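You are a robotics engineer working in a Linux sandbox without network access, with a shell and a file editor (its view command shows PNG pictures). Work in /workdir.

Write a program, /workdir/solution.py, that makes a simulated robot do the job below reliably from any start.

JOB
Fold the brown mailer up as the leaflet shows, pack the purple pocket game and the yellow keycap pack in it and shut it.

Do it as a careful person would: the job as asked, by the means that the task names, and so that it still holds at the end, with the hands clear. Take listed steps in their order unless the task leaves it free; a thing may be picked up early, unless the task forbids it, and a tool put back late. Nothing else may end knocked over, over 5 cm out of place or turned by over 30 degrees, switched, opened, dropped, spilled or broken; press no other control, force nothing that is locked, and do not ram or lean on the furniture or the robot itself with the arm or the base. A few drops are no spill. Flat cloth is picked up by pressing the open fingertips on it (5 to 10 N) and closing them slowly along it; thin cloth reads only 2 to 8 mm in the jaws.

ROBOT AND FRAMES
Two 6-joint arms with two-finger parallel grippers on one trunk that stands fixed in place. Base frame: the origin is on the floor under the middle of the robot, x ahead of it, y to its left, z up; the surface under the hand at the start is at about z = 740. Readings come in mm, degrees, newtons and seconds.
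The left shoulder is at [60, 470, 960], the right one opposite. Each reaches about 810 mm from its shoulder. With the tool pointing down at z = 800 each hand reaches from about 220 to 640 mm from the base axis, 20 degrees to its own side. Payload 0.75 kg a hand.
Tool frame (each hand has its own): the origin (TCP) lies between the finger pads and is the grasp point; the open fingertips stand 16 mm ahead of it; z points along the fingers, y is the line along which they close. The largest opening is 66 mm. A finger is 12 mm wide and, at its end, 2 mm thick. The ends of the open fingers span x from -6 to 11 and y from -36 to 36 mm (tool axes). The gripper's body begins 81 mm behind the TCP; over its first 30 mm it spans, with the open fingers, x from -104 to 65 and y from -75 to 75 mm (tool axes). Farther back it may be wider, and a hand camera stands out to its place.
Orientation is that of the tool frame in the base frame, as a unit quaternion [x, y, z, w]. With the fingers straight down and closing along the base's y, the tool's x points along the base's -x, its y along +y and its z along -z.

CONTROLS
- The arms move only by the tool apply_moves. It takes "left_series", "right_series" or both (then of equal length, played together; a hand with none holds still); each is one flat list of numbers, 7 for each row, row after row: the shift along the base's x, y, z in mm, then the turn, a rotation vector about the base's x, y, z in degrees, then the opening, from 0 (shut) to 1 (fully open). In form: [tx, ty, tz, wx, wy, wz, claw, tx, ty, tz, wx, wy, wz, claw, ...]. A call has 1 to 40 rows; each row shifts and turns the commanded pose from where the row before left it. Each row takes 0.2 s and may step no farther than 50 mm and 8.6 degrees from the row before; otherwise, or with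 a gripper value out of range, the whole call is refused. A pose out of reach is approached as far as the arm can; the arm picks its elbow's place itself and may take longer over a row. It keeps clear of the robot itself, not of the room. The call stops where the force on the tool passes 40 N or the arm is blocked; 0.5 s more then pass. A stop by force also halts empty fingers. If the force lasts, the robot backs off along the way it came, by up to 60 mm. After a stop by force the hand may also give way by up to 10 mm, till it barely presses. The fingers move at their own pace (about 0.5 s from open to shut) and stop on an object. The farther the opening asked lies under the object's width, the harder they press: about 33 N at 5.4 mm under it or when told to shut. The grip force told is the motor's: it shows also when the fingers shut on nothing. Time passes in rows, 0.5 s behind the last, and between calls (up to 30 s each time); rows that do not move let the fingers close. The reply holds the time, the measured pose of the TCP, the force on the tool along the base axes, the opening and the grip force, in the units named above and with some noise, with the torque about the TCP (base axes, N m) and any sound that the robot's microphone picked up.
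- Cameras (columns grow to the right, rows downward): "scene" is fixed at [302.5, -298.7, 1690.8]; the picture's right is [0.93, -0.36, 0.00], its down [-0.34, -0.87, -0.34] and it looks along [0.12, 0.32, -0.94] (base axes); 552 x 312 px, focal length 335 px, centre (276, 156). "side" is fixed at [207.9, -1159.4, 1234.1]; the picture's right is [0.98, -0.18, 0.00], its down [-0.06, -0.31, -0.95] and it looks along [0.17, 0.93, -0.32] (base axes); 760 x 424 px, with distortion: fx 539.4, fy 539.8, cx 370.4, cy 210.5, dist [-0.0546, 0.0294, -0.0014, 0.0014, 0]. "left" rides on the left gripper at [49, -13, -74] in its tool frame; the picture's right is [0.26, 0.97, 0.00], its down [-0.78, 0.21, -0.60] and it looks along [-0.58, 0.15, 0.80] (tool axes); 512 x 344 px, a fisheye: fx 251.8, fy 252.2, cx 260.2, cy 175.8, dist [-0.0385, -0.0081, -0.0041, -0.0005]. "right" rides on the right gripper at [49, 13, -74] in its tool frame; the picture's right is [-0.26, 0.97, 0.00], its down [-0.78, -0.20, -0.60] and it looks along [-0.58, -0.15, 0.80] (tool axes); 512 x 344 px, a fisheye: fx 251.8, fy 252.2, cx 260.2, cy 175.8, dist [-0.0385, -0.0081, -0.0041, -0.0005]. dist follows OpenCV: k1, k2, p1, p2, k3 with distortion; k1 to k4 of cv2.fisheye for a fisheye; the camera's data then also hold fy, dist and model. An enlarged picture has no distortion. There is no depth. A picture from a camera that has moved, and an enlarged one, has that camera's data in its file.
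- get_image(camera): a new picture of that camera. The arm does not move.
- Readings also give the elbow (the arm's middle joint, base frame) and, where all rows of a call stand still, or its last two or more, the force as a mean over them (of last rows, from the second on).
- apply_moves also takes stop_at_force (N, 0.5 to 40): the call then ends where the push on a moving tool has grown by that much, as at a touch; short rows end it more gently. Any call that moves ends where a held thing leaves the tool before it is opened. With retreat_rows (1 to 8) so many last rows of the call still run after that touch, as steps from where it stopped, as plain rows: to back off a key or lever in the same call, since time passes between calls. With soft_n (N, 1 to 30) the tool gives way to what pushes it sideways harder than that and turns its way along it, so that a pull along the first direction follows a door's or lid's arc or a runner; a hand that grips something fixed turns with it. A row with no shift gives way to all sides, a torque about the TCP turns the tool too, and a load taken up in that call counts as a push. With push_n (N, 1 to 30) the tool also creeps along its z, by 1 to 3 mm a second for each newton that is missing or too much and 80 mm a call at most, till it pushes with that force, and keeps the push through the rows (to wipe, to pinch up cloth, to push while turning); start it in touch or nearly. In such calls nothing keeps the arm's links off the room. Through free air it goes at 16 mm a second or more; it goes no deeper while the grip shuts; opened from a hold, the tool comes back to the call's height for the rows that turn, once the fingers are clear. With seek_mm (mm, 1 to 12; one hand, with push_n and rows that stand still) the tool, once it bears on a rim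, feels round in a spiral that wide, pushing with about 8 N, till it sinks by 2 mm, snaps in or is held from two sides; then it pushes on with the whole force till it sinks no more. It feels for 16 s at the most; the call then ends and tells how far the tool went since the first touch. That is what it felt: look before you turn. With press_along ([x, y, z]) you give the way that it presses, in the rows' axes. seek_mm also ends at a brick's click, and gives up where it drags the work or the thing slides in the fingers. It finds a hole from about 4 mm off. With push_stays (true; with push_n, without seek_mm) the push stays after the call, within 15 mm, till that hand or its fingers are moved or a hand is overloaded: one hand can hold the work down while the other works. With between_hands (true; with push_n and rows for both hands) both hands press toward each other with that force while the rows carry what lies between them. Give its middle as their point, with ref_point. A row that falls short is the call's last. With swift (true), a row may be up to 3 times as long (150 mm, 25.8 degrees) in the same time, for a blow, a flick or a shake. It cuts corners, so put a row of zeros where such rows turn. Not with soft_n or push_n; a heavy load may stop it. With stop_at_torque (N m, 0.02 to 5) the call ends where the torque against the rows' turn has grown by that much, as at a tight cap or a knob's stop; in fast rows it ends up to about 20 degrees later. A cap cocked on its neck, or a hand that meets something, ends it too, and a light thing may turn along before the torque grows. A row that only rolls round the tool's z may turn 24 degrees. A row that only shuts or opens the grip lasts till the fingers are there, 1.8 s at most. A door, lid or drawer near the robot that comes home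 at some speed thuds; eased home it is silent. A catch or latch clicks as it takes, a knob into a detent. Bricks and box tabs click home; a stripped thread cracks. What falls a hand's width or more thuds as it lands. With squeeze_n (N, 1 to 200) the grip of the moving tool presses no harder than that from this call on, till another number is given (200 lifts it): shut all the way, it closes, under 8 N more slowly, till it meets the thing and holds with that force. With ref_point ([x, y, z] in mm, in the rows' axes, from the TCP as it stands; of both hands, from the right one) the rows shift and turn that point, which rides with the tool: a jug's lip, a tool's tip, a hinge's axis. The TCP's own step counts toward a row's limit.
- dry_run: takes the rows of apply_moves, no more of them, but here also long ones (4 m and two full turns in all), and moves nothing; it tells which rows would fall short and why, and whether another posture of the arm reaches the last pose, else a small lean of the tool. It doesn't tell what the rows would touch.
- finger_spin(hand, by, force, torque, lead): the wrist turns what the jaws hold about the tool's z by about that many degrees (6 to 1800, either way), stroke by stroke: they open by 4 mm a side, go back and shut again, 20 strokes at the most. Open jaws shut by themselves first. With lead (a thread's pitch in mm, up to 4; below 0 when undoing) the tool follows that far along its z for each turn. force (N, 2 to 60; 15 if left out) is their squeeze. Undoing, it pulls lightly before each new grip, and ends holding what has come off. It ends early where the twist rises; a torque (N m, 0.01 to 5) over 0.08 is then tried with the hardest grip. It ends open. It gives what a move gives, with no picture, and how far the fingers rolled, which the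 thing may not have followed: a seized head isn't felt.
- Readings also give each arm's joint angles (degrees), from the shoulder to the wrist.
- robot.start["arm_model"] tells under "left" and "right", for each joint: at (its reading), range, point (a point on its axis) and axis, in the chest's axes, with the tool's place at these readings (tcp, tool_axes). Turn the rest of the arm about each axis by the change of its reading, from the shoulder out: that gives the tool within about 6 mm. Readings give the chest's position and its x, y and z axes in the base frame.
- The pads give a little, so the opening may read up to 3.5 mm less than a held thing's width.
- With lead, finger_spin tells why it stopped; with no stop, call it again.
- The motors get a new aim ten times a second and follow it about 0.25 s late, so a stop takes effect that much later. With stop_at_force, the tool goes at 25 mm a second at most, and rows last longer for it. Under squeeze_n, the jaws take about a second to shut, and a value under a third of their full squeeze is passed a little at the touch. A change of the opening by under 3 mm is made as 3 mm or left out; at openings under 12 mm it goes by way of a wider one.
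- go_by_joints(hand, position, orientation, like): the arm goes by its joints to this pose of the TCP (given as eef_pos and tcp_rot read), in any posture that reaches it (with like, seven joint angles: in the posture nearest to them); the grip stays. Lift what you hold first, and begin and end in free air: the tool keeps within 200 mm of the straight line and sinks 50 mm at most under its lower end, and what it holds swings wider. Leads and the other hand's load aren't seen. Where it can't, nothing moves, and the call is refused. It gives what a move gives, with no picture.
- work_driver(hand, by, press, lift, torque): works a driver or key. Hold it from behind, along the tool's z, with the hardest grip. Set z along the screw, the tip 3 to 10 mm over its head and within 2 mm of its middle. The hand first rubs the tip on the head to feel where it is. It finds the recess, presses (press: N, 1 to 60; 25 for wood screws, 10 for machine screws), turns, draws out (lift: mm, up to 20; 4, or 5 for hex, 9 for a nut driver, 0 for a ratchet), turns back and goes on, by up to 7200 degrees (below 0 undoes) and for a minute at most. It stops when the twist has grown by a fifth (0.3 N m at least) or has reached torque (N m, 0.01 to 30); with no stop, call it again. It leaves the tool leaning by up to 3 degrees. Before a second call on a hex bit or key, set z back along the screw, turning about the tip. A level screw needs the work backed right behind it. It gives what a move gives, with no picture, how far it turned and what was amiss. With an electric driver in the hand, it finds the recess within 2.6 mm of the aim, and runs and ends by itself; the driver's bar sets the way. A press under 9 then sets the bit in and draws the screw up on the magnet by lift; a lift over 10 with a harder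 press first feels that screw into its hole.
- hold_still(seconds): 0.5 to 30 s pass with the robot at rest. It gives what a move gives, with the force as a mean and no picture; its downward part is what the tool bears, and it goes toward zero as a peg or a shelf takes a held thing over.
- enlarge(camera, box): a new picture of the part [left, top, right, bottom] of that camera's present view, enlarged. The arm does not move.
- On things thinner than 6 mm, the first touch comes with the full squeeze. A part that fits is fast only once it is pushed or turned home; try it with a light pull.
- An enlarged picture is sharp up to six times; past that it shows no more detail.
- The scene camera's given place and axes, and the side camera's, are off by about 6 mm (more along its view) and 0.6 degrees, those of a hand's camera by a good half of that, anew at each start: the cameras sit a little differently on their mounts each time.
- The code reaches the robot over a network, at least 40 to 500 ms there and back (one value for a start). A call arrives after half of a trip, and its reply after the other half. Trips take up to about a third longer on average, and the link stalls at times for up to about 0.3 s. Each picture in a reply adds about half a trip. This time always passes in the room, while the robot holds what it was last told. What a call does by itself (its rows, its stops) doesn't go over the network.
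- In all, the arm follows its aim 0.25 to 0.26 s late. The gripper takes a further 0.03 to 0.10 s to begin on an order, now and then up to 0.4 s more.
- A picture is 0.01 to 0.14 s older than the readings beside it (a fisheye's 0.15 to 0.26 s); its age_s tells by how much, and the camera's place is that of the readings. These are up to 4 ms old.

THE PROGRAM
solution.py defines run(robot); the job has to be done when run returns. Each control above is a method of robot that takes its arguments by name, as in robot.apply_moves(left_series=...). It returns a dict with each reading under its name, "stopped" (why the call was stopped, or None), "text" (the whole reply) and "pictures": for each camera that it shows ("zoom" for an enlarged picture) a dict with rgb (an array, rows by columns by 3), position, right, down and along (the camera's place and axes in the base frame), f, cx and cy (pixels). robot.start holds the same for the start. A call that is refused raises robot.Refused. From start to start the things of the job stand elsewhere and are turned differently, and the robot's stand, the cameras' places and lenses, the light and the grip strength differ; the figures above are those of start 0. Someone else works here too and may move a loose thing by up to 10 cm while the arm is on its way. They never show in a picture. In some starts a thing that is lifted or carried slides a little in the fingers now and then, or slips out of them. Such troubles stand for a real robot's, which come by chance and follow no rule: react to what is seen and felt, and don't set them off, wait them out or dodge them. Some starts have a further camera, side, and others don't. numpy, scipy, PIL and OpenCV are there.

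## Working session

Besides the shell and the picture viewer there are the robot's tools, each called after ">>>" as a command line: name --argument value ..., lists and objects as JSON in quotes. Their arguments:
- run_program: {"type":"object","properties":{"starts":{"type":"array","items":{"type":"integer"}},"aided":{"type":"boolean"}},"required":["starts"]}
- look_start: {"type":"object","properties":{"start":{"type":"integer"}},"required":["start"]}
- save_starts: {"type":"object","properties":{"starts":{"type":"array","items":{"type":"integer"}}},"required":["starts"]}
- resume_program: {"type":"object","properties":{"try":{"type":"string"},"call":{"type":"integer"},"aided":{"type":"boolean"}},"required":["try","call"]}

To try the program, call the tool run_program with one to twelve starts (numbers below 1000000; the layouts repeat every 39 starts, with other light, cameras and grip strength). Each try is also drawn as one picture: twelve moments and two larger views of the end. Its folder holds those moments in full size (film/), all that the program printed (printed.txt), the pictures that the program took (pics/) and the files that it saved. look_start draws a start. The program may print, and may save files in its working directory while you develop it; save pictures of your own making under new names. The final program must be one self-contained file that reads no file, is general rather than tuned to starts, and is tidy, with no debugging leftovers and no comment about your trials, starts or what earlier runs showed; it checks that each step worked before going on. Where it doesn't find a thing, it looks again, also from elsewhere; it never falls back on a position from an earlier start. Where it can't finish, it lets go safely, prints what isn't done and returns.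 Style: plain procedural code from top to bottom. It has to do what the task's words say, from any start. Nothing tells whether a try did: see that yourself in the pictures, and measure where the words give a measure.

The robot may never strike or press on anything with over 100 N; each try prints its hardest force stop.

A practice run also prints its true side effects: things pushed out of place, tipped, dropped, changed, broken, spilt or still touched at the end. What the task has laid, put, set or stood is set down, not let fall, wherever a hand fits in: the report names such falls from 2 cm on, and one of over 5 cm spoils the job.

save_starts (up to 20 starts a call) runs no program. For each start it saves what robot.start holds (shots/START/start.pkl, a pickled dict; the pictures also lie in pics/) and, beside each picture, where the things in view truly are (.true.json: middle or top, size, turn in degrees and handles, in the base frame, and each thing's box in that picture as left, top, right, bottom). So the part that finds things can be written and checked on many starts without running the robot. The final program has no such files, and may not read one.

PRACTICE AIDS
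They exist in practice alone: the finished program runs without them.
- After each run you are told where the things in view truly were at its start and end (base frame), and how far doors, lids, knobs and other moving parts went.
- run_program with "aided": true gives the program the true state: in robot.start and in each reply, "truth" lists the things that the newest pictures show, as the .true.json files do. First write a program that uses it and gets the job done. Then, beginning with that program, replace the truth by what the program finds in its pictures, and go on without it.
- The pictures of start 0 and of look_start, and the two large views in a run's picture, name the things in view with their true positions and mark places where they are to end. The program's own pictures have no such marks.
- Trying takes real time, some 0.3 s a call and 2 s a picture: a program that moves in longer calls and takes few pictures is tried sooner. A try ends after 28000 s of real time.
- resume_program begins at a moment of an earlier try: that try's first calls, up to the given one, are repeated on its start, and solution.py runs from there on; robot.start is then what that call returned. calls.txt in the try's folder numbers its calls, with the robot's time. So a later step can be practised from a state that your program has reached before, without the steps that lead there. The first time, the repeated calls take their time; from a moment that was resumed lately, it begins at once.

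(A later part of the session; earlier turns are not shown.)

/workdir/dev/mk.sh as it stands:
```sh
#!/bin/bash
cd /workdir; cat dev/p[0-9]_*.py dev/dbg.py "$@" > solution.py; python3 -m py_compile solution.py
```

```bash
cd /workdir; cat dev/p5_moves.py dev/p6_folds.py
```

```text
# ---------------------------------------------------------------- moves in the mailer frame

# Ways to pin the mailer with two fingertips: (u, v, z), lean, opening, push inward and down, height of hovering.
HOLDS = {"middle": ((60, 40, 2), (25, 0, 90), 60, (0, 15), 30),
         "side": ((2, 134, 2), (33, 0, 90), 60, (0, 24), 25),
         "floor": ((-4, 97, 3.5), (-2.5, -8, 180), 60, (0, 22), 70),
         "rim": ((-26, 66, 62.5), (52, 0, 90), 38, (3, 24), 20),
         "edge": ((-27, 77, 62.6), (38, 0, 90), 34, (0, 27), 20)}
WEDGE = np.array([(x * (6 + 0.31 * back) + 1, y * (1.5 + 0.43 * back), -back)      # points on the shut fingers
                  for back in range(0, 44, 2) for x in (-1, 0, 1) for y in (-1, 0, 1)])


class Blocked(Exception):
    """A move that was stopped, or a grip that missed."""


def at(state, pose, opening=0.0, force=(0, 0, 0)):
    """A row whose pose and force are given in the mailer frame."""
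    mailer = on_table(state["place"])
    return row(mailer @ pose, opening, mailer[:3, :3] @ np.asarray(force, float))


def finger_at(point, rotation, opening, toward):
    """Pose that puts one fingertip on the point; the other finger lies toward the given direction."""
    side = np.sign(rotation[:, 1] @ np.asarray(toward, float))
    return frame(np.asarray(point, float) + side * rotation[:, 1] * opening / 2, rotation)


def on_panel(folds, name, point):
    """Where a point of the flat blank gets to."""
    return carry(panel_frames(folds)[name], point)


def against(folds, name, spot, rotation, clear=0.0):
    """Pose of the shut fingers that just touch a panel's outer face, with their tips over the spot."""
    panel, outline = panel_frames(folds)[name], PANELS[name]["outline"].astype(np.float32)
    local = WEDGE @ (panel[:3, :3].T @ rotation).T + (*spot, 0)
    depth = max(point[2] for point in local if cv2.pointPolygonTest(outline, tuple(point[:2]), True) > -1)
    return frame(carry(panel, (*spot, -depth - clear)), rotation)


def width(state, hand):
    return state["reply"][hand + "_width"]


def travel(state, hand, *stops, step=30):
    if not move(state, step, **{hand: stops}):
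        raise Blocked()


def work(state, hand, path, **options):
    """Plays rows in which the hand touches something."""
    if not follow(state, {hand: path}, HANDS, **options):
        raise Blocked()


def steer(state, hand, path, rows=6):
    """Follows a path against a load, making up after every few rows for how far the soft arm has given way."""
    trim = np.zeros(3)
    for first in range(0, len(path), rows):
        part = path[first:first + rows]
        work(state, hand, [(shifted(pose, trim), opening, force) for pose, opening, force in part])
        trim = np.clip(trim + 0.7 * (part[-1][0] - hand_pose(state, hand))[:3, 3], -12, 12)


def stand_by(state, *hands):
    """Takes hands out to their sides, where their cameras see the mailer."""
    poses = {hand: frame((335, SIDE[hand] * 260, TABLE + 170), lean(hand, 15, 0, -75)) for hand in hands}
    move(state, **{hand: [row(pose, WIDEST)] for hand, pose in poses.items()})


def back_off(state, hand):
    """Opens the jaws a little and draws the fingers out along their length, then up."""
    pose, opening = hand_pose(state, hand), min(width(state, hand) + 14, WIDEST)
    drawn = [pose @ frame((0, 0, -back)) for back in (0, 0, 0, 6, 20, 45, 70)]
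    path = drawn + [shifted(drawn[-1], (0, 0, up)) for up in (25, 50)]
    follow(state, {hand: [row(pose, opening) for pose in path]}, HANDS, squeeze_n=200)


def press_down(state, hand, pose, opening, force):
    """Sets the fingertips down from above the pose and presses there."""
    path = route(state, hand, [at(state, shifted(pose, (0, 0, 8)), opening)], 8)
    path += [at(state, shifted(pose, (0, 0, up)), opening) for up in (5, 2.5, 0)]
    work(state, hand, path + [at(state, pose, opening, np.array(force) * part) for part in (0.3, 0.65, 1)])


def hold_pose(hand, kind):
    (u, v, z), angles, opening, (inward, down), _ = HOLDS[kind]
    return frame((u, SIDE[hand] * v, z), lean(hand, *angles)), opening, (0, -SIDE[hand] * inward, -down)


def release(state):
    """Lifts the hand that holds the mailer, if one does, and takes it aside."""
    if state.get("holder"):
        (hand, kind), state["holder"] = state["holder"], None
        pose, opening, _ = state["last"][hand] or row(hand_pose(state, hand), width(state, hand))
        rises = [(0, 0, up * (HOLDS[kind][4] + 15)) for up in (0, 0.1, 0.3, 0.6, 1)]
        path = [shifted(pose, rise) for rise in rises + [(0, SIDE[hand] * out, rises[-1][2] + out / 2) for out in (30, 60)]]
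        follow(state, {hand: [row(pose, opening) for pose in path]}, HANDS)
        stand_by(state, hand)


def hold(state, hand, kind):
    """Pins the mailer with this hand, unless it still does so."""
    if state.get("holder") == (hand, kind) and state["last"][hand]:
        return
    release(state)
    pose, opening, force = hold_pose(hand, kind)
    hover = shifted(pose, (0, 0, HOLDS[kind][4]))
    for _ in range(3):
        before = state["place"]
        travel(state, hand, at(state, shifted(hover, (0, SIDE[hand] * 50, 60)), opening), at(state, hover, opening))
        look(state, [OTHER[hand]])
        if np.abs(state["place"] - before).max() < 8:
            break
        back_off(state, hand)
    state["holder"] = (hand, kind)
    press_down(state, hand, pose, opening, force)
    look(state, [OTHER[hand]])


def slide(state, goal, also=None):
    """Slides the mailer to the goal under the holder's fingertips; the other hand may ride along in a pose."""
    hand, start = state["holder"][0], state["place"]
    grip, opening, force = hold_pose(*state["holder"])
    grip = inverse(on_table(start)) @ state["last"][hand][0]
    reach = np.linalg.norm(goal[:2] - start[:2]) + 2.5 * abs(goal[2] - start[2])
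    paths = {hand: [at(state, grip, opening, (0, 0, -8))]}
    for place in steps(start, goal, count=int(reach / 7) + 2):
        if not state["folds"].get("back"):
            place[0] = min(place[0], room_ahead(state, *place[1:]))
        state["place"] = place
        pose = on_table(place) @ grip
        way = pose[:3, 3] - paths[hand][-1][0][:3, 3]
        paths[hand].append(row(pose, opening, 3.5 * way / (np.linalg.norm(way) + 1e-6) + (0, 0, -8)))
        if also is not None:
            paths.setdefault(OTHER[hand], []).append(at(state, also))
    paths[hand] += [at(state, grip, opening, np.array(force) * part) for part in (0.4, 0.7, 1)]
    if not follow(state, paths, HANDS):
        raise Blocked()


def bring_to(state, hand, kind, goal):
    """Slides the mailer until it lies near the goal."""
    for _ in range(4):
        if (np.abs(state["place"] - goal) < (9, 14, 4)).all():
            return
        try:
            hold(state, hand, kind)
            slide(state, goal)
        except Blocked:
            release(state)
        look(state, [OTHER[hand]])
        renew_hold(state)
    if (np.abs(state["place"] - goal) > (25, 30, 10)).any():
        raise Stuck("the mailer could not be slid into place")


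def renew_hold(state):
    """Lets go if the holder's fingertips have crept from their spot."""
    if state.get("holder"):
        miss = (inverse(on_table(state["place"])) @ hand_pose(state, state["holder"][0]) - hold_pose(*state["holder"])[0])
        if np.linalg.norm(miss[:2, 3]) > 7:
            release(state)


def do_step(state, hand, kind, action, wanted, choices):
    """Acts with one hand while the other holds, and looks; again if a crease is not within its wanted range."""
    for _ in range(4):
        try:
            hold(state, OTHER[hand], kind)
            action(state, hand, next(iter(wanted)))
        except Blocked:
            back_off(state, hand)
        stand_by(state, hand)
        look(state, [hand], choices)
        if all(low <= state["folds"][name] <= high for name, (low, high) in wanted.items()):
            return
    raise Stuck("the " + next(iter(wanted)) + " panel would not fold")


def angles_of(name, *angles):
    return [{name: angle} for angle in angles]


# ---------------------------------------------------------------- raising a flat panel

def hook_pose(name, spot, rotation, angle, opening):
    """The inner finger stands on the spot; the hand is turned about it like the panel."""
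    panel = PANELS[name]
    return finger_at((*spot, CARD - 1), turn(panel["axis"] * angle) @ rotation, opening, panel["outward"])


def hook(state, hand, name):
    """Creases a flat panel a little: one fingertip pins the card by the crease, the other lifts the free edge."""
    s, outward, gap = SIDE[hand], PANELS[name]["outward"], 6
    edge, angles = {"wing": ((171, s * 119.5), (0, -15, 0)), "front": ((-109.5, s * 45), (10, 0, -90)),
                    "inner": ((0, s * 201.7), (0, -3, 180))}[name.split()[-1]]
    spot, rotation = np.array(edge) + outward[:2] * (gap - WIDEST), lean(hand, *angles)
    flat = hook_pose(name, spot, rotation, -2.6, WIDEST)
    travel(state, hand, *[at(state, shifted(flat, (0, s * out, up)), WIDEST) for out, up in ((20, 110), (0, 30))])
    press_down(state, hand, flat, WIDEST, (0, 0, -18))
    work(state, hand, [at(state, shifted(flat, -outward * gap / 2 * part), 15, (0, 0, -18))
                       for part in (0, 0.3, 0.6, 1, 1)], squeeze_n=9)
    if width(state, hand) < 40:
        raise Blocked()
    poses = [hook_pose(name, spot, rotation, angle, width(state, hand)) for angle in steps(-2.6, 29, count=11)]
    work(state, hand, [at(state, pose, 15, (0, 0, -15)) for pose in poses])
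    rest(state, 4)
    path = [at(state, poses[-1], WIDEST, (0, 0, -8))] * 3
    path += [at(state, shifted(poses[-1], (0, 0, up)), WIDEST) for up in (0, 6, 20, 45, 75, 105)]
    work(state, hand, path, squeeze_n=200)


# ---------------------------------------------------------------- the back and front walls

def wing_grip(hand, back, wing, reach):
    """Jaws astride the hand's own lid wing, with the tips that far from its crease."""
    grip = frame((178, SIDE[hand] * (72.3 + reach), CARD / 2), rz(-SIDE[hand] * 24) @ lean(hand, 90) @ rz(180))
    return panel_frames({"back": back, hand + " wing": wing})[hand + " wing"] @ grip


def swing_back(state, hand, name):
    """Takes the lid by its raised wing, swings it up with the back wall, and on over the base."""
    def grip(back, wing, reach=22, opening=0):
        return at(state, wing_grip(hand, back, wing, reach), opening)

    travel(state, hand, at(state, frame((150, SIDE[hand] * 130, 120), lean(hand, 10, 0, 60)), 50),
           at(state, shifted(wing_grip(hand, 0, 43, 70), (0, 0, 30)), 50), grip(0, 43, 62, 50), step=20)
    work(state, hand, [grip(0, 43, *key) for key in steps((62, 50), (48, 56), (31, 46), (22, 16), count=4)])
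    work(state, hand, [grip(0, 43)] * 4, squeeze_n=20)
    if width(state, hand) < 1:
        raise Blocked()
    work(state, hand, [grip(*key) for key in steps((0, 43), (30, 30), (60, 10), (90, 0))])
    if width(state, hand) < 1:
        raise Blocked()
    state["folds"].update({"back": 85, "lid": 5})
    slide(state, state["work place"] + (8, 0, 0), wing_grip(hand, 90, 0, 22))
    look(state, ())
    work(state, hand, [grip(*key) for key in steps((90, 0), (110, 0), (130, 0), (148, -3))])
    rest(state, 4)
    work(state, hand, [grip(*key) for key in steps((148, -3), (88, -6), count=10)])
    work(state, hand, [grip(88, 0, reach, 40) for reach in (22, 22, 22, 35, 50, 70, 90, 120)], squeeze_n=200)
    state["folds"].update({"lid": 0, hand + " wing": 4})


OVERBEND = [(146, 8), (152, 14), (156, 19), (159, 23)]      # angle aimed at and force that set a wall upright


def press_back(state, hand, name):
    """Pushes the back wall far over with the fingertips, so that it springs back to upright."""
    def push(angle, clear=0, force=0):
        rotation = lean(hand, np.interp(angle, (90, 140), (52, 30)), np.interp(angle, (90, 140), (22, 6)))
        return at(state, against({"back": angle}, "back", (102, s * 58), rotation, clear), 0, (0, 0, -force))

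    s, now = SIDE[hand], state["folds"]["back"]
    travel(state, hand, row(shifted(push(now, 14)[0], (0, s * 110, 50))), push(now, 14))
    path = [push(*key) for key in steps((now, 14), (now, 0), count=3) + steps((now, 0), (115, 0), (138, 0))]
    work(state, hand, path + [push(angle, 0, force) for angle, force in OVERBEND for _ in range(2)])
    rest(state, 4)
    keys = steps((159, 0, 23), (140, 0, 0), count=3) + steps((140, 0, 0), (110, 0, 0), (88, 10, 0), count=5)
    path = [push(*key) for key in keys]
    work(state, hand, path + [row(shifted(path[-1][0], (0, s * out, 0.4 * out))) for out in (20, 50, 80, 110)])
    state["folds"].update({side + " back ear": -12 for side in HANDS})


def press_front(state, hand, name):
    """Gets one finger under the front wall's raised edge and pushes the wall far over, near the holding hand."""
    def by_edge(angle, depth, out=0, up=0):
        point = on_panel({"front": angle}, "front", (-109.5, v, 0)) + rotation[:, 2] * depth + (-out, 0, up)
        return at(state, finger_at(point, rotation, 50, (1, 0, 0)), 50)

    def by_face(radius, angle, opening, force=0):
        point = on_panel({"front": angle}, "front", (-52.5 - radius, v, 0))
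        return at(state, finger_at(point, rotation, opening, (1, 0, 0)), opening, (0, 0, -force))

    rotation, v, now = lean(hand, 25, -15, -90), -SIDE[hand] * 50, min(state["folds"]["front"], 70)
    travel(state, hand, by_edge(now, 7, 8, 90), by_edge(now, 7, 8, 30), by_edge(now, 8, 8))
    keys = steps((now, 8, 8), (now, 8, 0), count=2) + steps((now, 8, 0), (max(now, 45), 7, 0), (72, 13, 0), count=8)
    path = [by_edge(*key) for key in keys]
    path += [by_face(*key) for key in steps((44, 75, 50), (46, 120, 30), (50, 140, 24), count=7)]
    work(state, hand, path + [by_face(50, angle, 24, force) for angle, force in OVERBEND for _ in range(2)])
    rest(state, 4)
    keys = steps((50, 159, 24, 23), (48, 141, 28, 0), count=3) + steps((48, 141, 28), (46, 110, 40), (50, 80, 50), count=5)
    path = [by_face(*key) for key in keys]
    work(state, hand, path + [row(shifted(path[-1][0], (0, 0, up)), 50) for up in (15, 35, 60)])
    state["folds"].update({side + " front ear": -8 for side in HANDS})


# ---------------------------------------------------------------- ears and wings

def astride(hand, sign, inner, outer, v, z, tilt=66, trail=0):
    """Jaws from the side about the front (-1) or back (1) wall; the tips stand inner and outer mm inside it."""
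    yaw = 7 + 0.4 * trail if sign < 0 else -0.6 * trail
    rotation = rz(SIDE[hand] * yaw) @ lean(hand, tilt, 0, -90)
    return finger_at((sign * (52.5 - inner), SIDE[hand] * v, z), rotation, inner - outer, (sign, 0, 0)), inner - outer


def fold_in(state, hand, name):
    """Sweeps an ear or a wing inward and pinches it against its wall, so that it springs back to square."""
    def key(inner, outer, v, z, *more):
        return at(state, *astride(hand, sign, inner + slant * z, outer + slant * z, crease + v, z, *more))

    sign = -1 if "front" in name else 1
    if "ear" in name:
        crease, slant, first, radii, heights, tilts = 81.5, 0, -30, (41, 33), (17, 38), (50, 66)
    else:
        crease, slant, first, radii, heights, tilts = 73.8, -0.035, -10, (28, 33), (91, 108), (60, 66)
    arc = []
    for angle in range(first, 91, 10):
        radius, z, tilt, trail, opening = (np.interp(angle, (35, 90), ends)
                                           for ends in (radii, heights, tilts, (15, 0), (20, 48)))
        inner = radius * np.sin(np.radians(angle))
        arc.append((inner, inner - opening, radius * np.cos(np.radians(angle)), z, tilt, trail))
    (inner, outer, _, low, *slope), high = arc[0], heights[1]
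    inner, outer = min(inner - 1.5, -14), min(outer - 1.5, -34)
    travel(state, hand, key(inner, outer, 100, low + 40, *slope), key(inner, outer, radii[0] + 8, low + 3, *slope))
    pinch = steps(arc[-1][:3], (31, -14, -11.5), (25, -6, -21.5), (19, -1.5, -28.5), (12.3, -1.5, -29.5), count=3)
    work(state, hand, [key(*values) for values in arc] + [key(*values, high) for values in pinch])
    rest(state, 4)
    loosen = steps(pinch[-1], (26, -1.5, -25.5), (33, -1.5, -9.5), (33, -1.5, 2.5), (30, -4, 28.5), count=3)
    path = [key(*values, high) for values in loosen]
    work(state, hand, path + [key(30, -4, 60, high + 12), key(30, -4, 92, high + 30)])


# ---------------------------------------------------------------- the double side walls

CARRY_KEYS = [(0, 1, 15, 0, 48), (3, 5, 21, 0, 50), (15, 9, 24, 0, 54), (35, 14, 28, 10, 56), (60, 23, 32, 45, 52),
              (80, 31, 36, 60, 45), (88, 40, 38, 56, 32)]                # outer, top, inner, opening, tilt
ROLL_KEYS = [(48, 40, 40, 24), (68, 40, 37, 15), (88, 40, 37, 7), (94, 50, 44, 2), (85, 80, 42, 2), (72, 108, 42, 2)]


def side_pose(hand, upper, opening, tilt):
    """The upper, later inner, fingertip stands at (v, z) of the hand's own side."""
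    s = SIDE[hand]
    rotation = lean(hand, tilt, np.interp(tilt, (8, 18, 30), (-30, -20, -8)))
    point = (np.interp(tilt, (2, 7), (5, -1)), s * upper[0], upper[1])
    return finger_at(point, rotation, opening, rx(-s * tilt) @ (0, s, 0)), opening


def inner_spot(outer, top, inner, along):
    """(v, z) of a point on the inner wall's outer face, that far from its crease."""
    return on_panel({"left outer": outer, "left top": top, "left inner": inner}, "left inner", (0, 147.1 + along, 0))[1:]


def carry_pose(hand, outer, top, inner, opening, tilt):
    """The upper finger bears the inner wall's free edge, and further on its face."""
    slope = np.radians(max(outer + top + inner, 113 - tilt))
    tip = inner_spot(outer, top, inner, 54.6) - 12 * np.array([np.cos(slope), np.sin(slope)])
    return side_pose(hand, tip, opening, tilt)


def roll_pose(hand, top, inner, along, tilt):
    """One fingertip backs the outer wall, the other bears on the inner wall."""
    upper = inner_spot(90, top, inner, along)
    return side_pose(hand, upper, (84.7 - upper[0]) / np.cos(np.radians(tilt)), tilt)


def roll_side(state, hand, name):
    """Raises the outer wall, rolls its top and the inner wall over the ears, and presses the tabs into their slots."""
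    travel(state, hand, at(state, *side_pose(hand, (215, 70), 0, 46)), at(state, *side_pose(hand, (212, 12), 0, 46)))
    poses = [side_pose(hand, key[:2], 0, key[2]) for key in steps((212, 12, 46), (207, 5, 47), (196, 4, 48), count=3)]
    poses += [carry_pose(hand, *key) for key in steps(*CARRY_KEYS[:4], count=4) + steps(*CARRY_KEYS[3:], count=5)]
    work(state, hand, [at(state, *pose) for pose in poses])
    keys = [ROLL_KEYS[0]] + steps(*ROLL_KEYS[:4], count=4) + steps(*ROLL_KEYS[3:], count=5)
    shut = roll_pose(hand, *ROLL_KEYS[-1])[0]
    work(state, hand, [at(state, *roll_pose(hand, *key)) for key in keys] + [at(state, shut)] * 3)
    for force in (14, 22, 28):
        if state["reply"].get("heard") and width(state, hand) < 11.5:
            break
        work(state, hand, [at(state, shifted(shut, (0, 0, -3)), 0, (0, 0, -force * part)) for part in (0.6, 0.8, 1, 1)])
    path = [at(state, shut)] + [at(state, shifted(shut, (0, 0, up)), 24) for up in (0, 0, 8, 25, 45, 65, 85)]
    work(state, hand, path)


def side_choices(hand):
    names = [hand + " " + name for name in ("outer", "top", "inner")]
    return [dict(zip(names, angles)) for angles in
            ((90, 81, 98), (0, 1, 13), (20, 5, 15), (40, 15, 20), (55, 35, 30), (60, 55, 55), (80, 60, 60))]


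# ---------------------------------------------------------------- the lid

def flap_grip(hand, back, flap, reach):
    """Jaws astride the tuck flap from the hand's own side, with the tips that far inside its edge."""
    grip = frame((240, SIDE[hand] * 67.2, CARD / 2), rz(-SIDE[hand] * 30) @ lean(hand, 90) @ rz(180))
    return panel_frames({"back": back, "flap": flap})["flap"] @ grip @ frame((0, 0, reach))


def fold_flap(state, hand, name):
    def grip(flap, reach=17, opening=0):
        return at(state, flap_grip(hand, upright, flap, reach), opening)

    upright, now = state["folds"]["back"] + state["folds"]["lid"], state["folds"].get("flap", 0)
    travel(state, hand, grip(now, -70, 30), grip(now, -15, 30))
    work(state, hand, [grip(now, reach, 30) for reach in (-5, 5, 12, 17)] + [grip(now)] * 4, squeeze_n=10)
    if width(state, hand) < 1:
        raise Blocked()
    work(state, hand, [grip(flap) for flap in steps(now, 122, count=20)])
    rest(state, 4)
    work(state, hand, [grip(flap) for flap in steps(122, 72, count=8)])
    work(state, hand, [grip(72, reach, 26) for reach in (17, 17, 10, 0, -15, -40, -70)], squeeze_n=200)


CORNER_KEYS = [(0, 66, 35, -8, 13, 30), (14, 78, 35, 8, 7, 28), (25, 80, 35, 15, 0, 26), (45, 92, 35, 20, 0, 18),
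               (54, 114, 34, 20, 0, 12), (66, 114, 32, 20, 0, 12), (76, 104, 20, 20, 0, 12)]


def corner_pose(hand, lid, flap, ahead, behind, clear, tilt):
    """One fingertip on the lid behind the flap's crease, the other ahead of it on the flap; and their joint force."""
    frames = panel_frames({"back": 89, "lid": lid, "flap": flap})
    rear = carry(frames["lid"], (211.2 - behind, -SIDE[hand] * 12, -clear))
    front = carry(frames["flap"], (211.2 + ahead, -SIDE[hand] * 12, 0))
    chord = rear - front
    pitch = ry(np.degrees(np.arctan2(-chord[2], chord[0])))
    on_flap = max(flap - 66, 0) / ahead
    on_lid = (6.0 * (11 + 0.41 * lid) - on_flap * (101.7 * np.cos(np.radians(flap)) + ahead)) / (101.7 - behind)
    force = on_flap * frames["flap"][:3, 2] + max(on_lid, 0) * frames["lid"][:3, 2]
    middle = (rear + front) / 2 + pitch[:, 2] * 6 * np.sin(np.radians(tilt))
    return frame(middle, pitch @ lean(hand, tilt, 0, -90)), np.linalg.norm(chord), force


def shut_lid(state, hand, name):
    """Brings the lid down with its flap bent in behind the front wall, and presses it home."""
    def on_lid(lid, pitch, force):
        point = on_panel({"back": 89, "lid": lid}, "lid", (191.2, -SIDE[hand] * 12, -1.5))
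        return at(state, finger_at(point, ry(pitch) @ lean(hand, 14, 0, -90), 26, (-1, 0, 0)), 26, (0, 0, -force))

    pose, opening, _ = corner_pose(hand, *CORNER_KEYS[0])
    travel(state, hand, *[at(state, shifted(pose, shift), opening) for shift in ((0, SIDE[hand] * 150, 30), (0, 0, 18))])
    travel(state, hand, at(state, shifted(pose, (0, 0, 4)), opening), step=10)
    steer(state, hand, [at(state, *corner_pose(hand, *key)) for key in steps(*CORNER_KEYS)])
    release(state)
    steer(state, hand, [on_lid(*key) for key in steps((76, -35, 3), (82, 0, 3), (90, 8, 4), count=5)], 5)
    work(state, hand, [on_lid(91, 8, force) for force in (6, 6, 6, 9, 9, 9)])
    rest(state, 4)
    top = on_lid(91, 8, 0)[0]
    work(state, hand, [row(shifted(top, (0, SIDE[hand] * up / 3, up)), 26) for up in (0, 8, 25, 50, 80)])
```

```bash
cd /workdir; cat dev/p7_job.py dev/dbg.py dev/dry.py dev/t.py mk.sh
```

```text
# ---------------------------------------------------------------- the packs

def pack_grip(hand):
    """The hand in a pack's frame; it leans so as to keep its camera off the raised lid."""
    return frame((0, 0, 5), lean(hand, 0, -14, 180))


def grip_place(state, hand, place):
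    """Of the two ways round to take a pack, the one that the wrist reaches best and that clears the robot's stand."""
    def cost(turned):
        pose = on_table(turned) @ pack_grip(hand)
        angles = posture(state["arm"][hand], pose)
        miss = np.abs(forward(state["arm"][hand], angles)[0] - pose)[:3, :3].max()
        return abs(angles[5] + 60) + 1000 * miss + 20 * max(215 - carry(pose, (-130, 0, -130))[0], 0)

    return min((place + (0, 0, half) for half in (0, 180)), key=cost)


def pick(state, name):
    """Takes a pack off the table by its long sides; returns the hand."""
    for _ in range(5):
        place = state["packs"][name]
        hand = "left" if place[1] > 0 else "right"
        grip = on_table(grip_place(state, hand, place)) @ pack_grip(hand)
        try:
            travel(state, hand, row(shifted(grip, (0, 0, 130)), WIDEST), row(shifted(grip, (0, 0, 60)), WIDEST))
            views = [take_view(state, hand)] + [take_view(state, camera, grip[:3, 3]) for camera in fixed_cameras(state)]
            if not find_pack(state, name, views, place):
                look_for(state, hand, name)
                continue
            if np.linalg.norm((state["packs"][name] - place)[:2]) > 15:
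                continue
            grip = min((on_table(state["packs"][name] + (0, 0, half)) @ pack_grip(hand) for half in (0, 180)),
                       key=lambda pose: np.abs(pose - grip)[:3, :3].max())
            travel(state, hand, row(shifted(grip, (0, 0, 30)), WIDEST), row(grip, WIDEST), step=8)
            work(state, hand, [row(grip)] * 4, squeeze_n=20)
            work(state, hand, [row(shifted(grip, (0, 0, up))) for up in (3, 9, 16)])
            if holds_pack(state, hand, name):
                return hand
        except Blocked:
            pass
        back_off(state, hand)
    raise Stuck("the " + name + " could not be picked up")


def holds_pack(state, hand, name):
    return -5 < width(state, hand) - PACKS[name]["width"] < 3


def look_for(state, hand, name):
    """Looks for a pack all over the table, from several poses."""
    views = []
    for x, y, z, *angles in SIGHT_POSES[1::3]:
        move(state, **{hand: [row(frame((x, SIDE[hand] * y, z + 80), lean(hand, *angles)), WIDEST)]})
        views.append(take_view(state, hand))
    stand_by(state, hand)
    views += [take_view(state, camera) for camera in state["lenses"]]
    if not find_pack(state, name, views):
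        raise Stuck("the " + name + " was not found")


def carry_pack(state, hand, name, poses, step):
    """Carries a pack through poses of its own frame; tells whether it is still held."""
    path = route(state, hand, [row(pose @ pack_grip(hand)) for pose in poses], step)
    return follow(state, {hand: path}, HANDS, carrying=True) and holds_pack(state, hand, name)


def let_go(state, hand, name, rises):
    pose, opening = state["last"][hand][0], min(PACKS[name]["width"] + 10, WIDEST)
    follow(state, {hand: [row(shifted(pose, (0, 0, up)), opening) for up in (1, 1, 1) + rises]}, HANDS, squeeze_n=200)


def set_aside(state, name):
    """Moves a pack out of the way of the folding, if it lies in it."""
    for _ in range(4):
        if abs(state["packs"][name][1]) > 375:
            return
        hand = pick(state, name)
        spots = [np.array([x, SIDE[hand] * 425.0, 0]) for x in (380, 340, 420, 460)]
        spot = min(spots, key=lambda place: (np.abs(state["blocked"] - place[:2]) < (70, 55)).all(axis=1).sum())
        above = shifted(on_table(spot), (0, 0, 16))
        if carry_pack(state, hand, name, [above], 20) and carry_pack(state, hand, name, [shifted(above, (0, 0, -17))], 5):
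            let_go(state, hand, name, (8, 25, 50, 80))
            state["packs"][name] = spot
            stand_by(state, hand)
        else:
            back_off(state, hand)
            look_for(state, hand, name)
    raise Stuck("the " + name + " could not be moved aside")


def pack_in(state, name, u, z):
    """Lays a pack in the box, that far behind its middle and that high."""
    for _ in range(4):
        hand = pick(state, name)
        look(state, [OTHER[hand]])
        box, lifted = on_table(state["place"]), shifted(state["last"][hand][0], (0, 0, 10)) @ inverse(pack_grip(hand))
        way = [lifted] + [box @ frame((0, SIDE[hand] * v, up)) for v, up in ((260, 26), (150, 76), (0, 76))]
        down = [box @ frame(point) for point in ((0, 0, z + 4), (u, 0, z + 2), (u, 0, z - 1))]
        if carry_pack(state, hand, name, way, 25) and carry_pack(state, hand, name, down, 8):
            let_go(state, hand, name, (8, 20, 45, 75, 95))
            del state["packs"][name]
            move(state, **{hand: [at(state, frame((-30, SIDE[hand] * 200, 115)) @ pack_grip(hand), WIDEST)]})
            stand_by(state, hand)
            return
        back_off(state, hand)
        look_for(state, hand, name)
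    raise Stuck("the " + name + " could not be packed")


# ---------------------------------------------------------------- the job

def lay_out(state):
    """Slides the blank square to the robot, clear of the leaflet; returns the hand that has room to raise the lid."""
    def flat_place(hand):
        y = SIDE[hand] * 65.0
        return np.array([min(max(300, state["edge"] + 65), room_ahead(state, y, 0)), y, 0])

    hand = max(HANDS, key=lambda side: flat_place(side)[0] + 0.02 * SIDE[side] * state["place"][1])
    state["work place"] = np.array([np.clip(state["edge"] + 120, 380, 400), 0.0, 0.0])
    bring_to(state, OTHER[hand], "middle", flat_place(hand))
    release(state)
    views = take_views(state, HANDS)
    move(state, **{side: [row(frame((330, SIDE[side] * 170, 850), lean(side, 25, -10, 0)), WIDEST)] for side in HANDS})
    learn_from(state, views + [take_view(state, side) for side in HANDS], False)
    stand_by(state, *HANDS)
    return hand


def fold_walls(state, hand):
    wing = hand + " wing"
    do_step(state, hand, "side", hook, {wing: (7, 40)}, angles_of(wing, 0, 14))
    do_step(state, hand, "side", swing_back, {"back": (60, 100)}, angles_of("back", 0, 15, 30, 45, 60, 78))
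    renew_hold(state)
    bring_to(state, OTHER[hand], "side", state["work place"])
    do_step(state, hand, "side", press_back, {"back": (84, 100)}, angles_of("back", 78, 87))
    do_step(state, hand, "side", hook, {"front": (7, 40)}, angles_of("front", 0, 13))
    do_step(state, hand, "side", press_front, {"front": (83, 100)}, angles_of("front", 13, 30, 50, 70, 86))


def fold_ears(state, hand):
    for ear in (hand + " front ear", hand + " back ear"):
        do_step(state, hand, "side", fold_in, {ear: (75, 110)}, angles_of(ear, 92, -10, 20, 50))


def fold_side(state, hand):
    inner = hand + " inner"
    do_step(state, hand, "floor", hook, {inner: (7, 40)}, angles_of(inner, 0, 13))
    do_step(state, hand, "floor", roll_side, {hand + " outer": (84, 96), inner: (75, 115)}, side_choices(hand))


def fold_lid(state):
    do_step(state, "left", "rim", fold_flap, {"flap": (55, 90)}, angles_of("flap", 68, 0, 20, 45))
    for hand in HANDS:
        wing = hand + " wing"
        do_step(state, hand, "rim", fold_in, {wing: (75, 110)}, angles_of(wing, 87, 0, 25, 50))


def close(state):
    choices = [{"lid": 91, "flap": 88}] + [{"lid": lid, "flap": 70} for lid in (0, 20, 40, 55, 70, 82)]
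    do_step(state, "right", "edge", shut_lid, {"lid": (86, 100), "flap": (80, 100)}, choices)


def run(robot):
    state = new_state(robot)
    try:
        survey(state, calibrate(state))
        stand_by(state, *HANDS)
        for name in PACKS:
            set_aside(state, name)
        first = lay_out(state)
        fold_walls(state, first)
        for hand in (first, OTHER[first]):
            fold_ears(state, hand)
        for hand in (OTHER[first], first):
            fold_side(state, hand)
        release(state)
        pack_in(state, "pocket game", 3, 3)
        pack_in(state, "keycap pack", 6, 20)
        fold_lid(state)
        close(state)
    except Stuck as trouble:
        print("Not done:", trouble)
        release(state)


import pickle,glob,os,time
OUT={}
np.set_printoptions(suppress=True,linewidth=200,precision=1)
def tdict(r):
    t=r['truth']; t=t if isinstance(t,list) else t['things']
    return {x['name'].replace('brown mailer ',''):x for x in t}
SHORT={'front wall':'F','back wall':'B','lid':'L','tuck flap':'T'}
for _h in('left','right'):
    for _n,_s in(('front ear','fe'),('back ear','be'),('outer wall','o'),('wall top','t'),('inner wall','i'),('lid wing','w')): SHORT[_h+' '+_n]=_h[0]+_s
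def angs(r):
    if 'truth' not in r: return ''
    T=tdict(r); m=T.get('brown mailer',{})
    return '%s %s t%s '%(np.array(m.get('centre',[0])).astype(int),m.get('yaw',-90)+90,m.get('tilt'))+' '.join('%s:%d'%(s,T[n]['now']) for n,s in SHORT.items() if n in T and abs(T[n]['now'])>0.6)
def trueplace(r):
    T=tdict(r); m=T['brown mailer']
    return np.array([*m['centre'][:2],m['yaw']+90.])
def dump(): pickle.dump(OUT,open('out.pkl','wb'))
def slim(views): return [{k:v[k] for k in('picture','camera','name','angles','doubt')} for v in views]
def rp(st,tag,h,short=False):
    Mi=inverse(on_table(st['place'])); H=Mi@hand_pose(st,h); w=st['reply'][h+'_width']
    print(tag.ljust(6),h[0],carry(H,(0,w/2,0)).round().astype(int),carry(H,(0,-w/2,0)).round().astype(int),'w',w,st['reply'][h+'_grasp_force'],'f',np.round(st['reply'][h+'_force']).astype(int),'' if short else angs(st['reply']),st['reply']['stopped'] or '')
class Count:
    def __init__(s,robot,n=0): s.r=robot; s.n=n; s.start=robot.start; s.Refused=robot.Refused
    def __getattr__(s,name):
        f=getattr(s.r,name)
        def g(**k):
            s.n+=1; r=f(**k)
            if r.get('stopped'): print('   STOP',s.n,r['stopped'][:90])
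            if r.get('heard'): print('   HEARD',s.n,r['heard'])
            return r
        return g
def ck(st,name):
    d={k:v for k,v in st.items() if k!='robot'}; d['ncalls']=st['robot'].n
    pickle.dump(d,open('ck_%s.pkl'%name,'wb')); print('CK',name,st['robot'].n,'t',st['reply'].get('clock'))
def load(robot,runno,name):
    st=pickle.load(open(glob.glob('/workdir/runs/%s*'%runno)[0]+'/ck_%s.pkl'%name,'rb')); st['robot']=Count(robot,st['ncalls']); return st
exec(open('/workdir/dev/geo.py').read())
LOG=[]
def play(state,paths,touching,options):
    n=len(next(iter(paths.values()))); state['reply']=dict(state['reply'],stopped=None,heard='click, click')
    for k in range(n):
        for h,p in paths.items():
            q=solve_joints(state['chain'][h],p[k][0],read_joints(state,h)); state['reply'][h+'_joint angles']=np.insert(q,2,0); state['last'][h]=p[k]
            state['reply'][h+'_width']=p[k][1] if not options.get('squeeze_n',200)<100 else state.get('fake_w',60)
        LOG.append((state.get('tag'),{h:(hand_pose(state,h),state['reply'][h+'_width'],read_joints(state,h),np.linalg.norm(hand_pose(state,h)[:3,3]-state['last'][h][0][:3,3]) if state['last'][h] else 0) for h in HANDS},np.array(state.get('place',[0,0,0])),dict(state['folds']),list(paths)))
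    return n
def rest(state,s): pass
def report(foot=530,walls=True):
    res={}
    for i,(tag,H,place,folds,moving) in enumerate(LOG):
        r=res.setdefault(tag,{'n':0}); r['n']+=1; A={}
        def low(k,v,note=''):
            if k not in r or v<r[k][0]: r[k]=(round(float(v)),str(r['n'])+note)
        for h,(pose,w,q,err) in H.items():
            p,n=hand_cloud(h,w); far=p[:,2]<-30; p=carry(pose,p); pts=forward(ST['chain'][h],q)[2]; A[h]=(p,np.linspace(pts[2],pts[4],12))
            if h not in moving: continue
            low('ik',-err,h[0]); low('table',p[far,2].min()-TABLE,h[0]); low('beam',min(np.hypot(np.maximum(p[:,0]-178,0),np.maximum(p[:,2]-833,0)).min(),np.hypot(np.maximum(A[h][1][:,0]-178,0),np.maximum(A[h][1][:,2]-833,0)).min()-35),h[0])
            m=(p[:,2]<1010)&(np.abs(p[:,1])<260)
            if m.any(): low('leaf',(foot+(p[m,2]-740)*.33-p[m,0]).min(),h[0])
            if walls:
                for name,f in panel_frames(folds).items():
                    if f[2,2]<.99 or f[2,3]>1: d=panel_dist(p[far],name,on_table(place)@f); low('card',d.min(),h[0]+' '+name+' '+n[far][d.argmin()])
        a,b=A['left'],A['right']
        if a[0][:,1].min()-b[0][:,1].max()<60:
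            t=cKDTree(b[0]); low('hands',min(t.query(a[0][::2])[0].min(),t.query(a[1])[0].min()-35,cKDTree(a[0]).query(b[1])[0].min()-35))
    lim={'ik':-1,'table':8,'beam':25,'leaf':25,'card':8,'hands':40}
    for tag,r in res.items():
      if any(k!='n' and v[0]<lim[k] for k,v in r.items()): print(str(tag).ljust(12),r['n'],' '.join('%s=%d@%s'%(k,*v) for k,v in r.items() if k!='n' and v[0]<lim[k]))
exec(open('/workdir/dev/dry.py').read())
import sys
X=float(sys.argv[1]); foot=float(sys.argv[2]); first=sys.argv[3]
st=new_state(_R); st.update(place=np.array([250,100*SIDE[first],-30.*SIDE[first]]),edge=150,blocked=np.array([(foot,y) for y in range(-200,200,4)]),fake_w=55)
st['packs']={'pocket game':np.array([270,310,10.]),'keycap pack':np.array([263,-246,60.])}
def look(state,hands,choices=({},)):
    if len(choices)>1:
        for c in choices:
            if all(lo<=c.get(n,state['folds'].get(n,0))<=hi for n,(lo,hi) in W.items()): state['folds'].update(c)
take_views=lambda *a:[]; take_view=lambda *a:None; learn_from=lambda *a:True; find_pack=lambda *a:True; holds_pack=lambda *a:True
def tagged(name):
    f=globals()[name]
    def g(state,*a,**k):
        old=state.get('tag'); state['tag']='%02d %s %s'%(len({l[0] for l in LOG}),name,' '.join(x for x in a if isinstance(x,str))); r=f(state,*a,**k); state['tag']=old; return r
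    globals()[name]=g
ds=do_step
def do_step(state,hand,kind,action,wanted,choices):
    global W; W=wanted; ds(state,hand,kind,action,wanted,choices)
for n in 'stand_by release hold slide hook swing_back press_back press_front fold_in roll_side fold_flap shut_lid pick set_aside pack_in'.split(): tagged(n)
move(st,**{h:[row(frame((400,SIDE[h]*140,860),lean(h,0,0,170)),66)] for h in HANDS}); stand_by(st,*HANDS)
for n in PACKS: set_aside(st,n)
first=lay_out(st); print(first,st['place']); st['work place'][0]=X
fold_walls(st,first)
for h in (first,OTHER[first]): fold_ears(st,h)
for h in (OTHER[first],first): fold_side(st,h)
release(st); pack_in(st,'pocket game',3,3); pack_in(st,'keycap pack',6,20); fold_lid(st); close(st)
print(len(LOG)); report(foot)cat: mk.sh: No such file or directory
```

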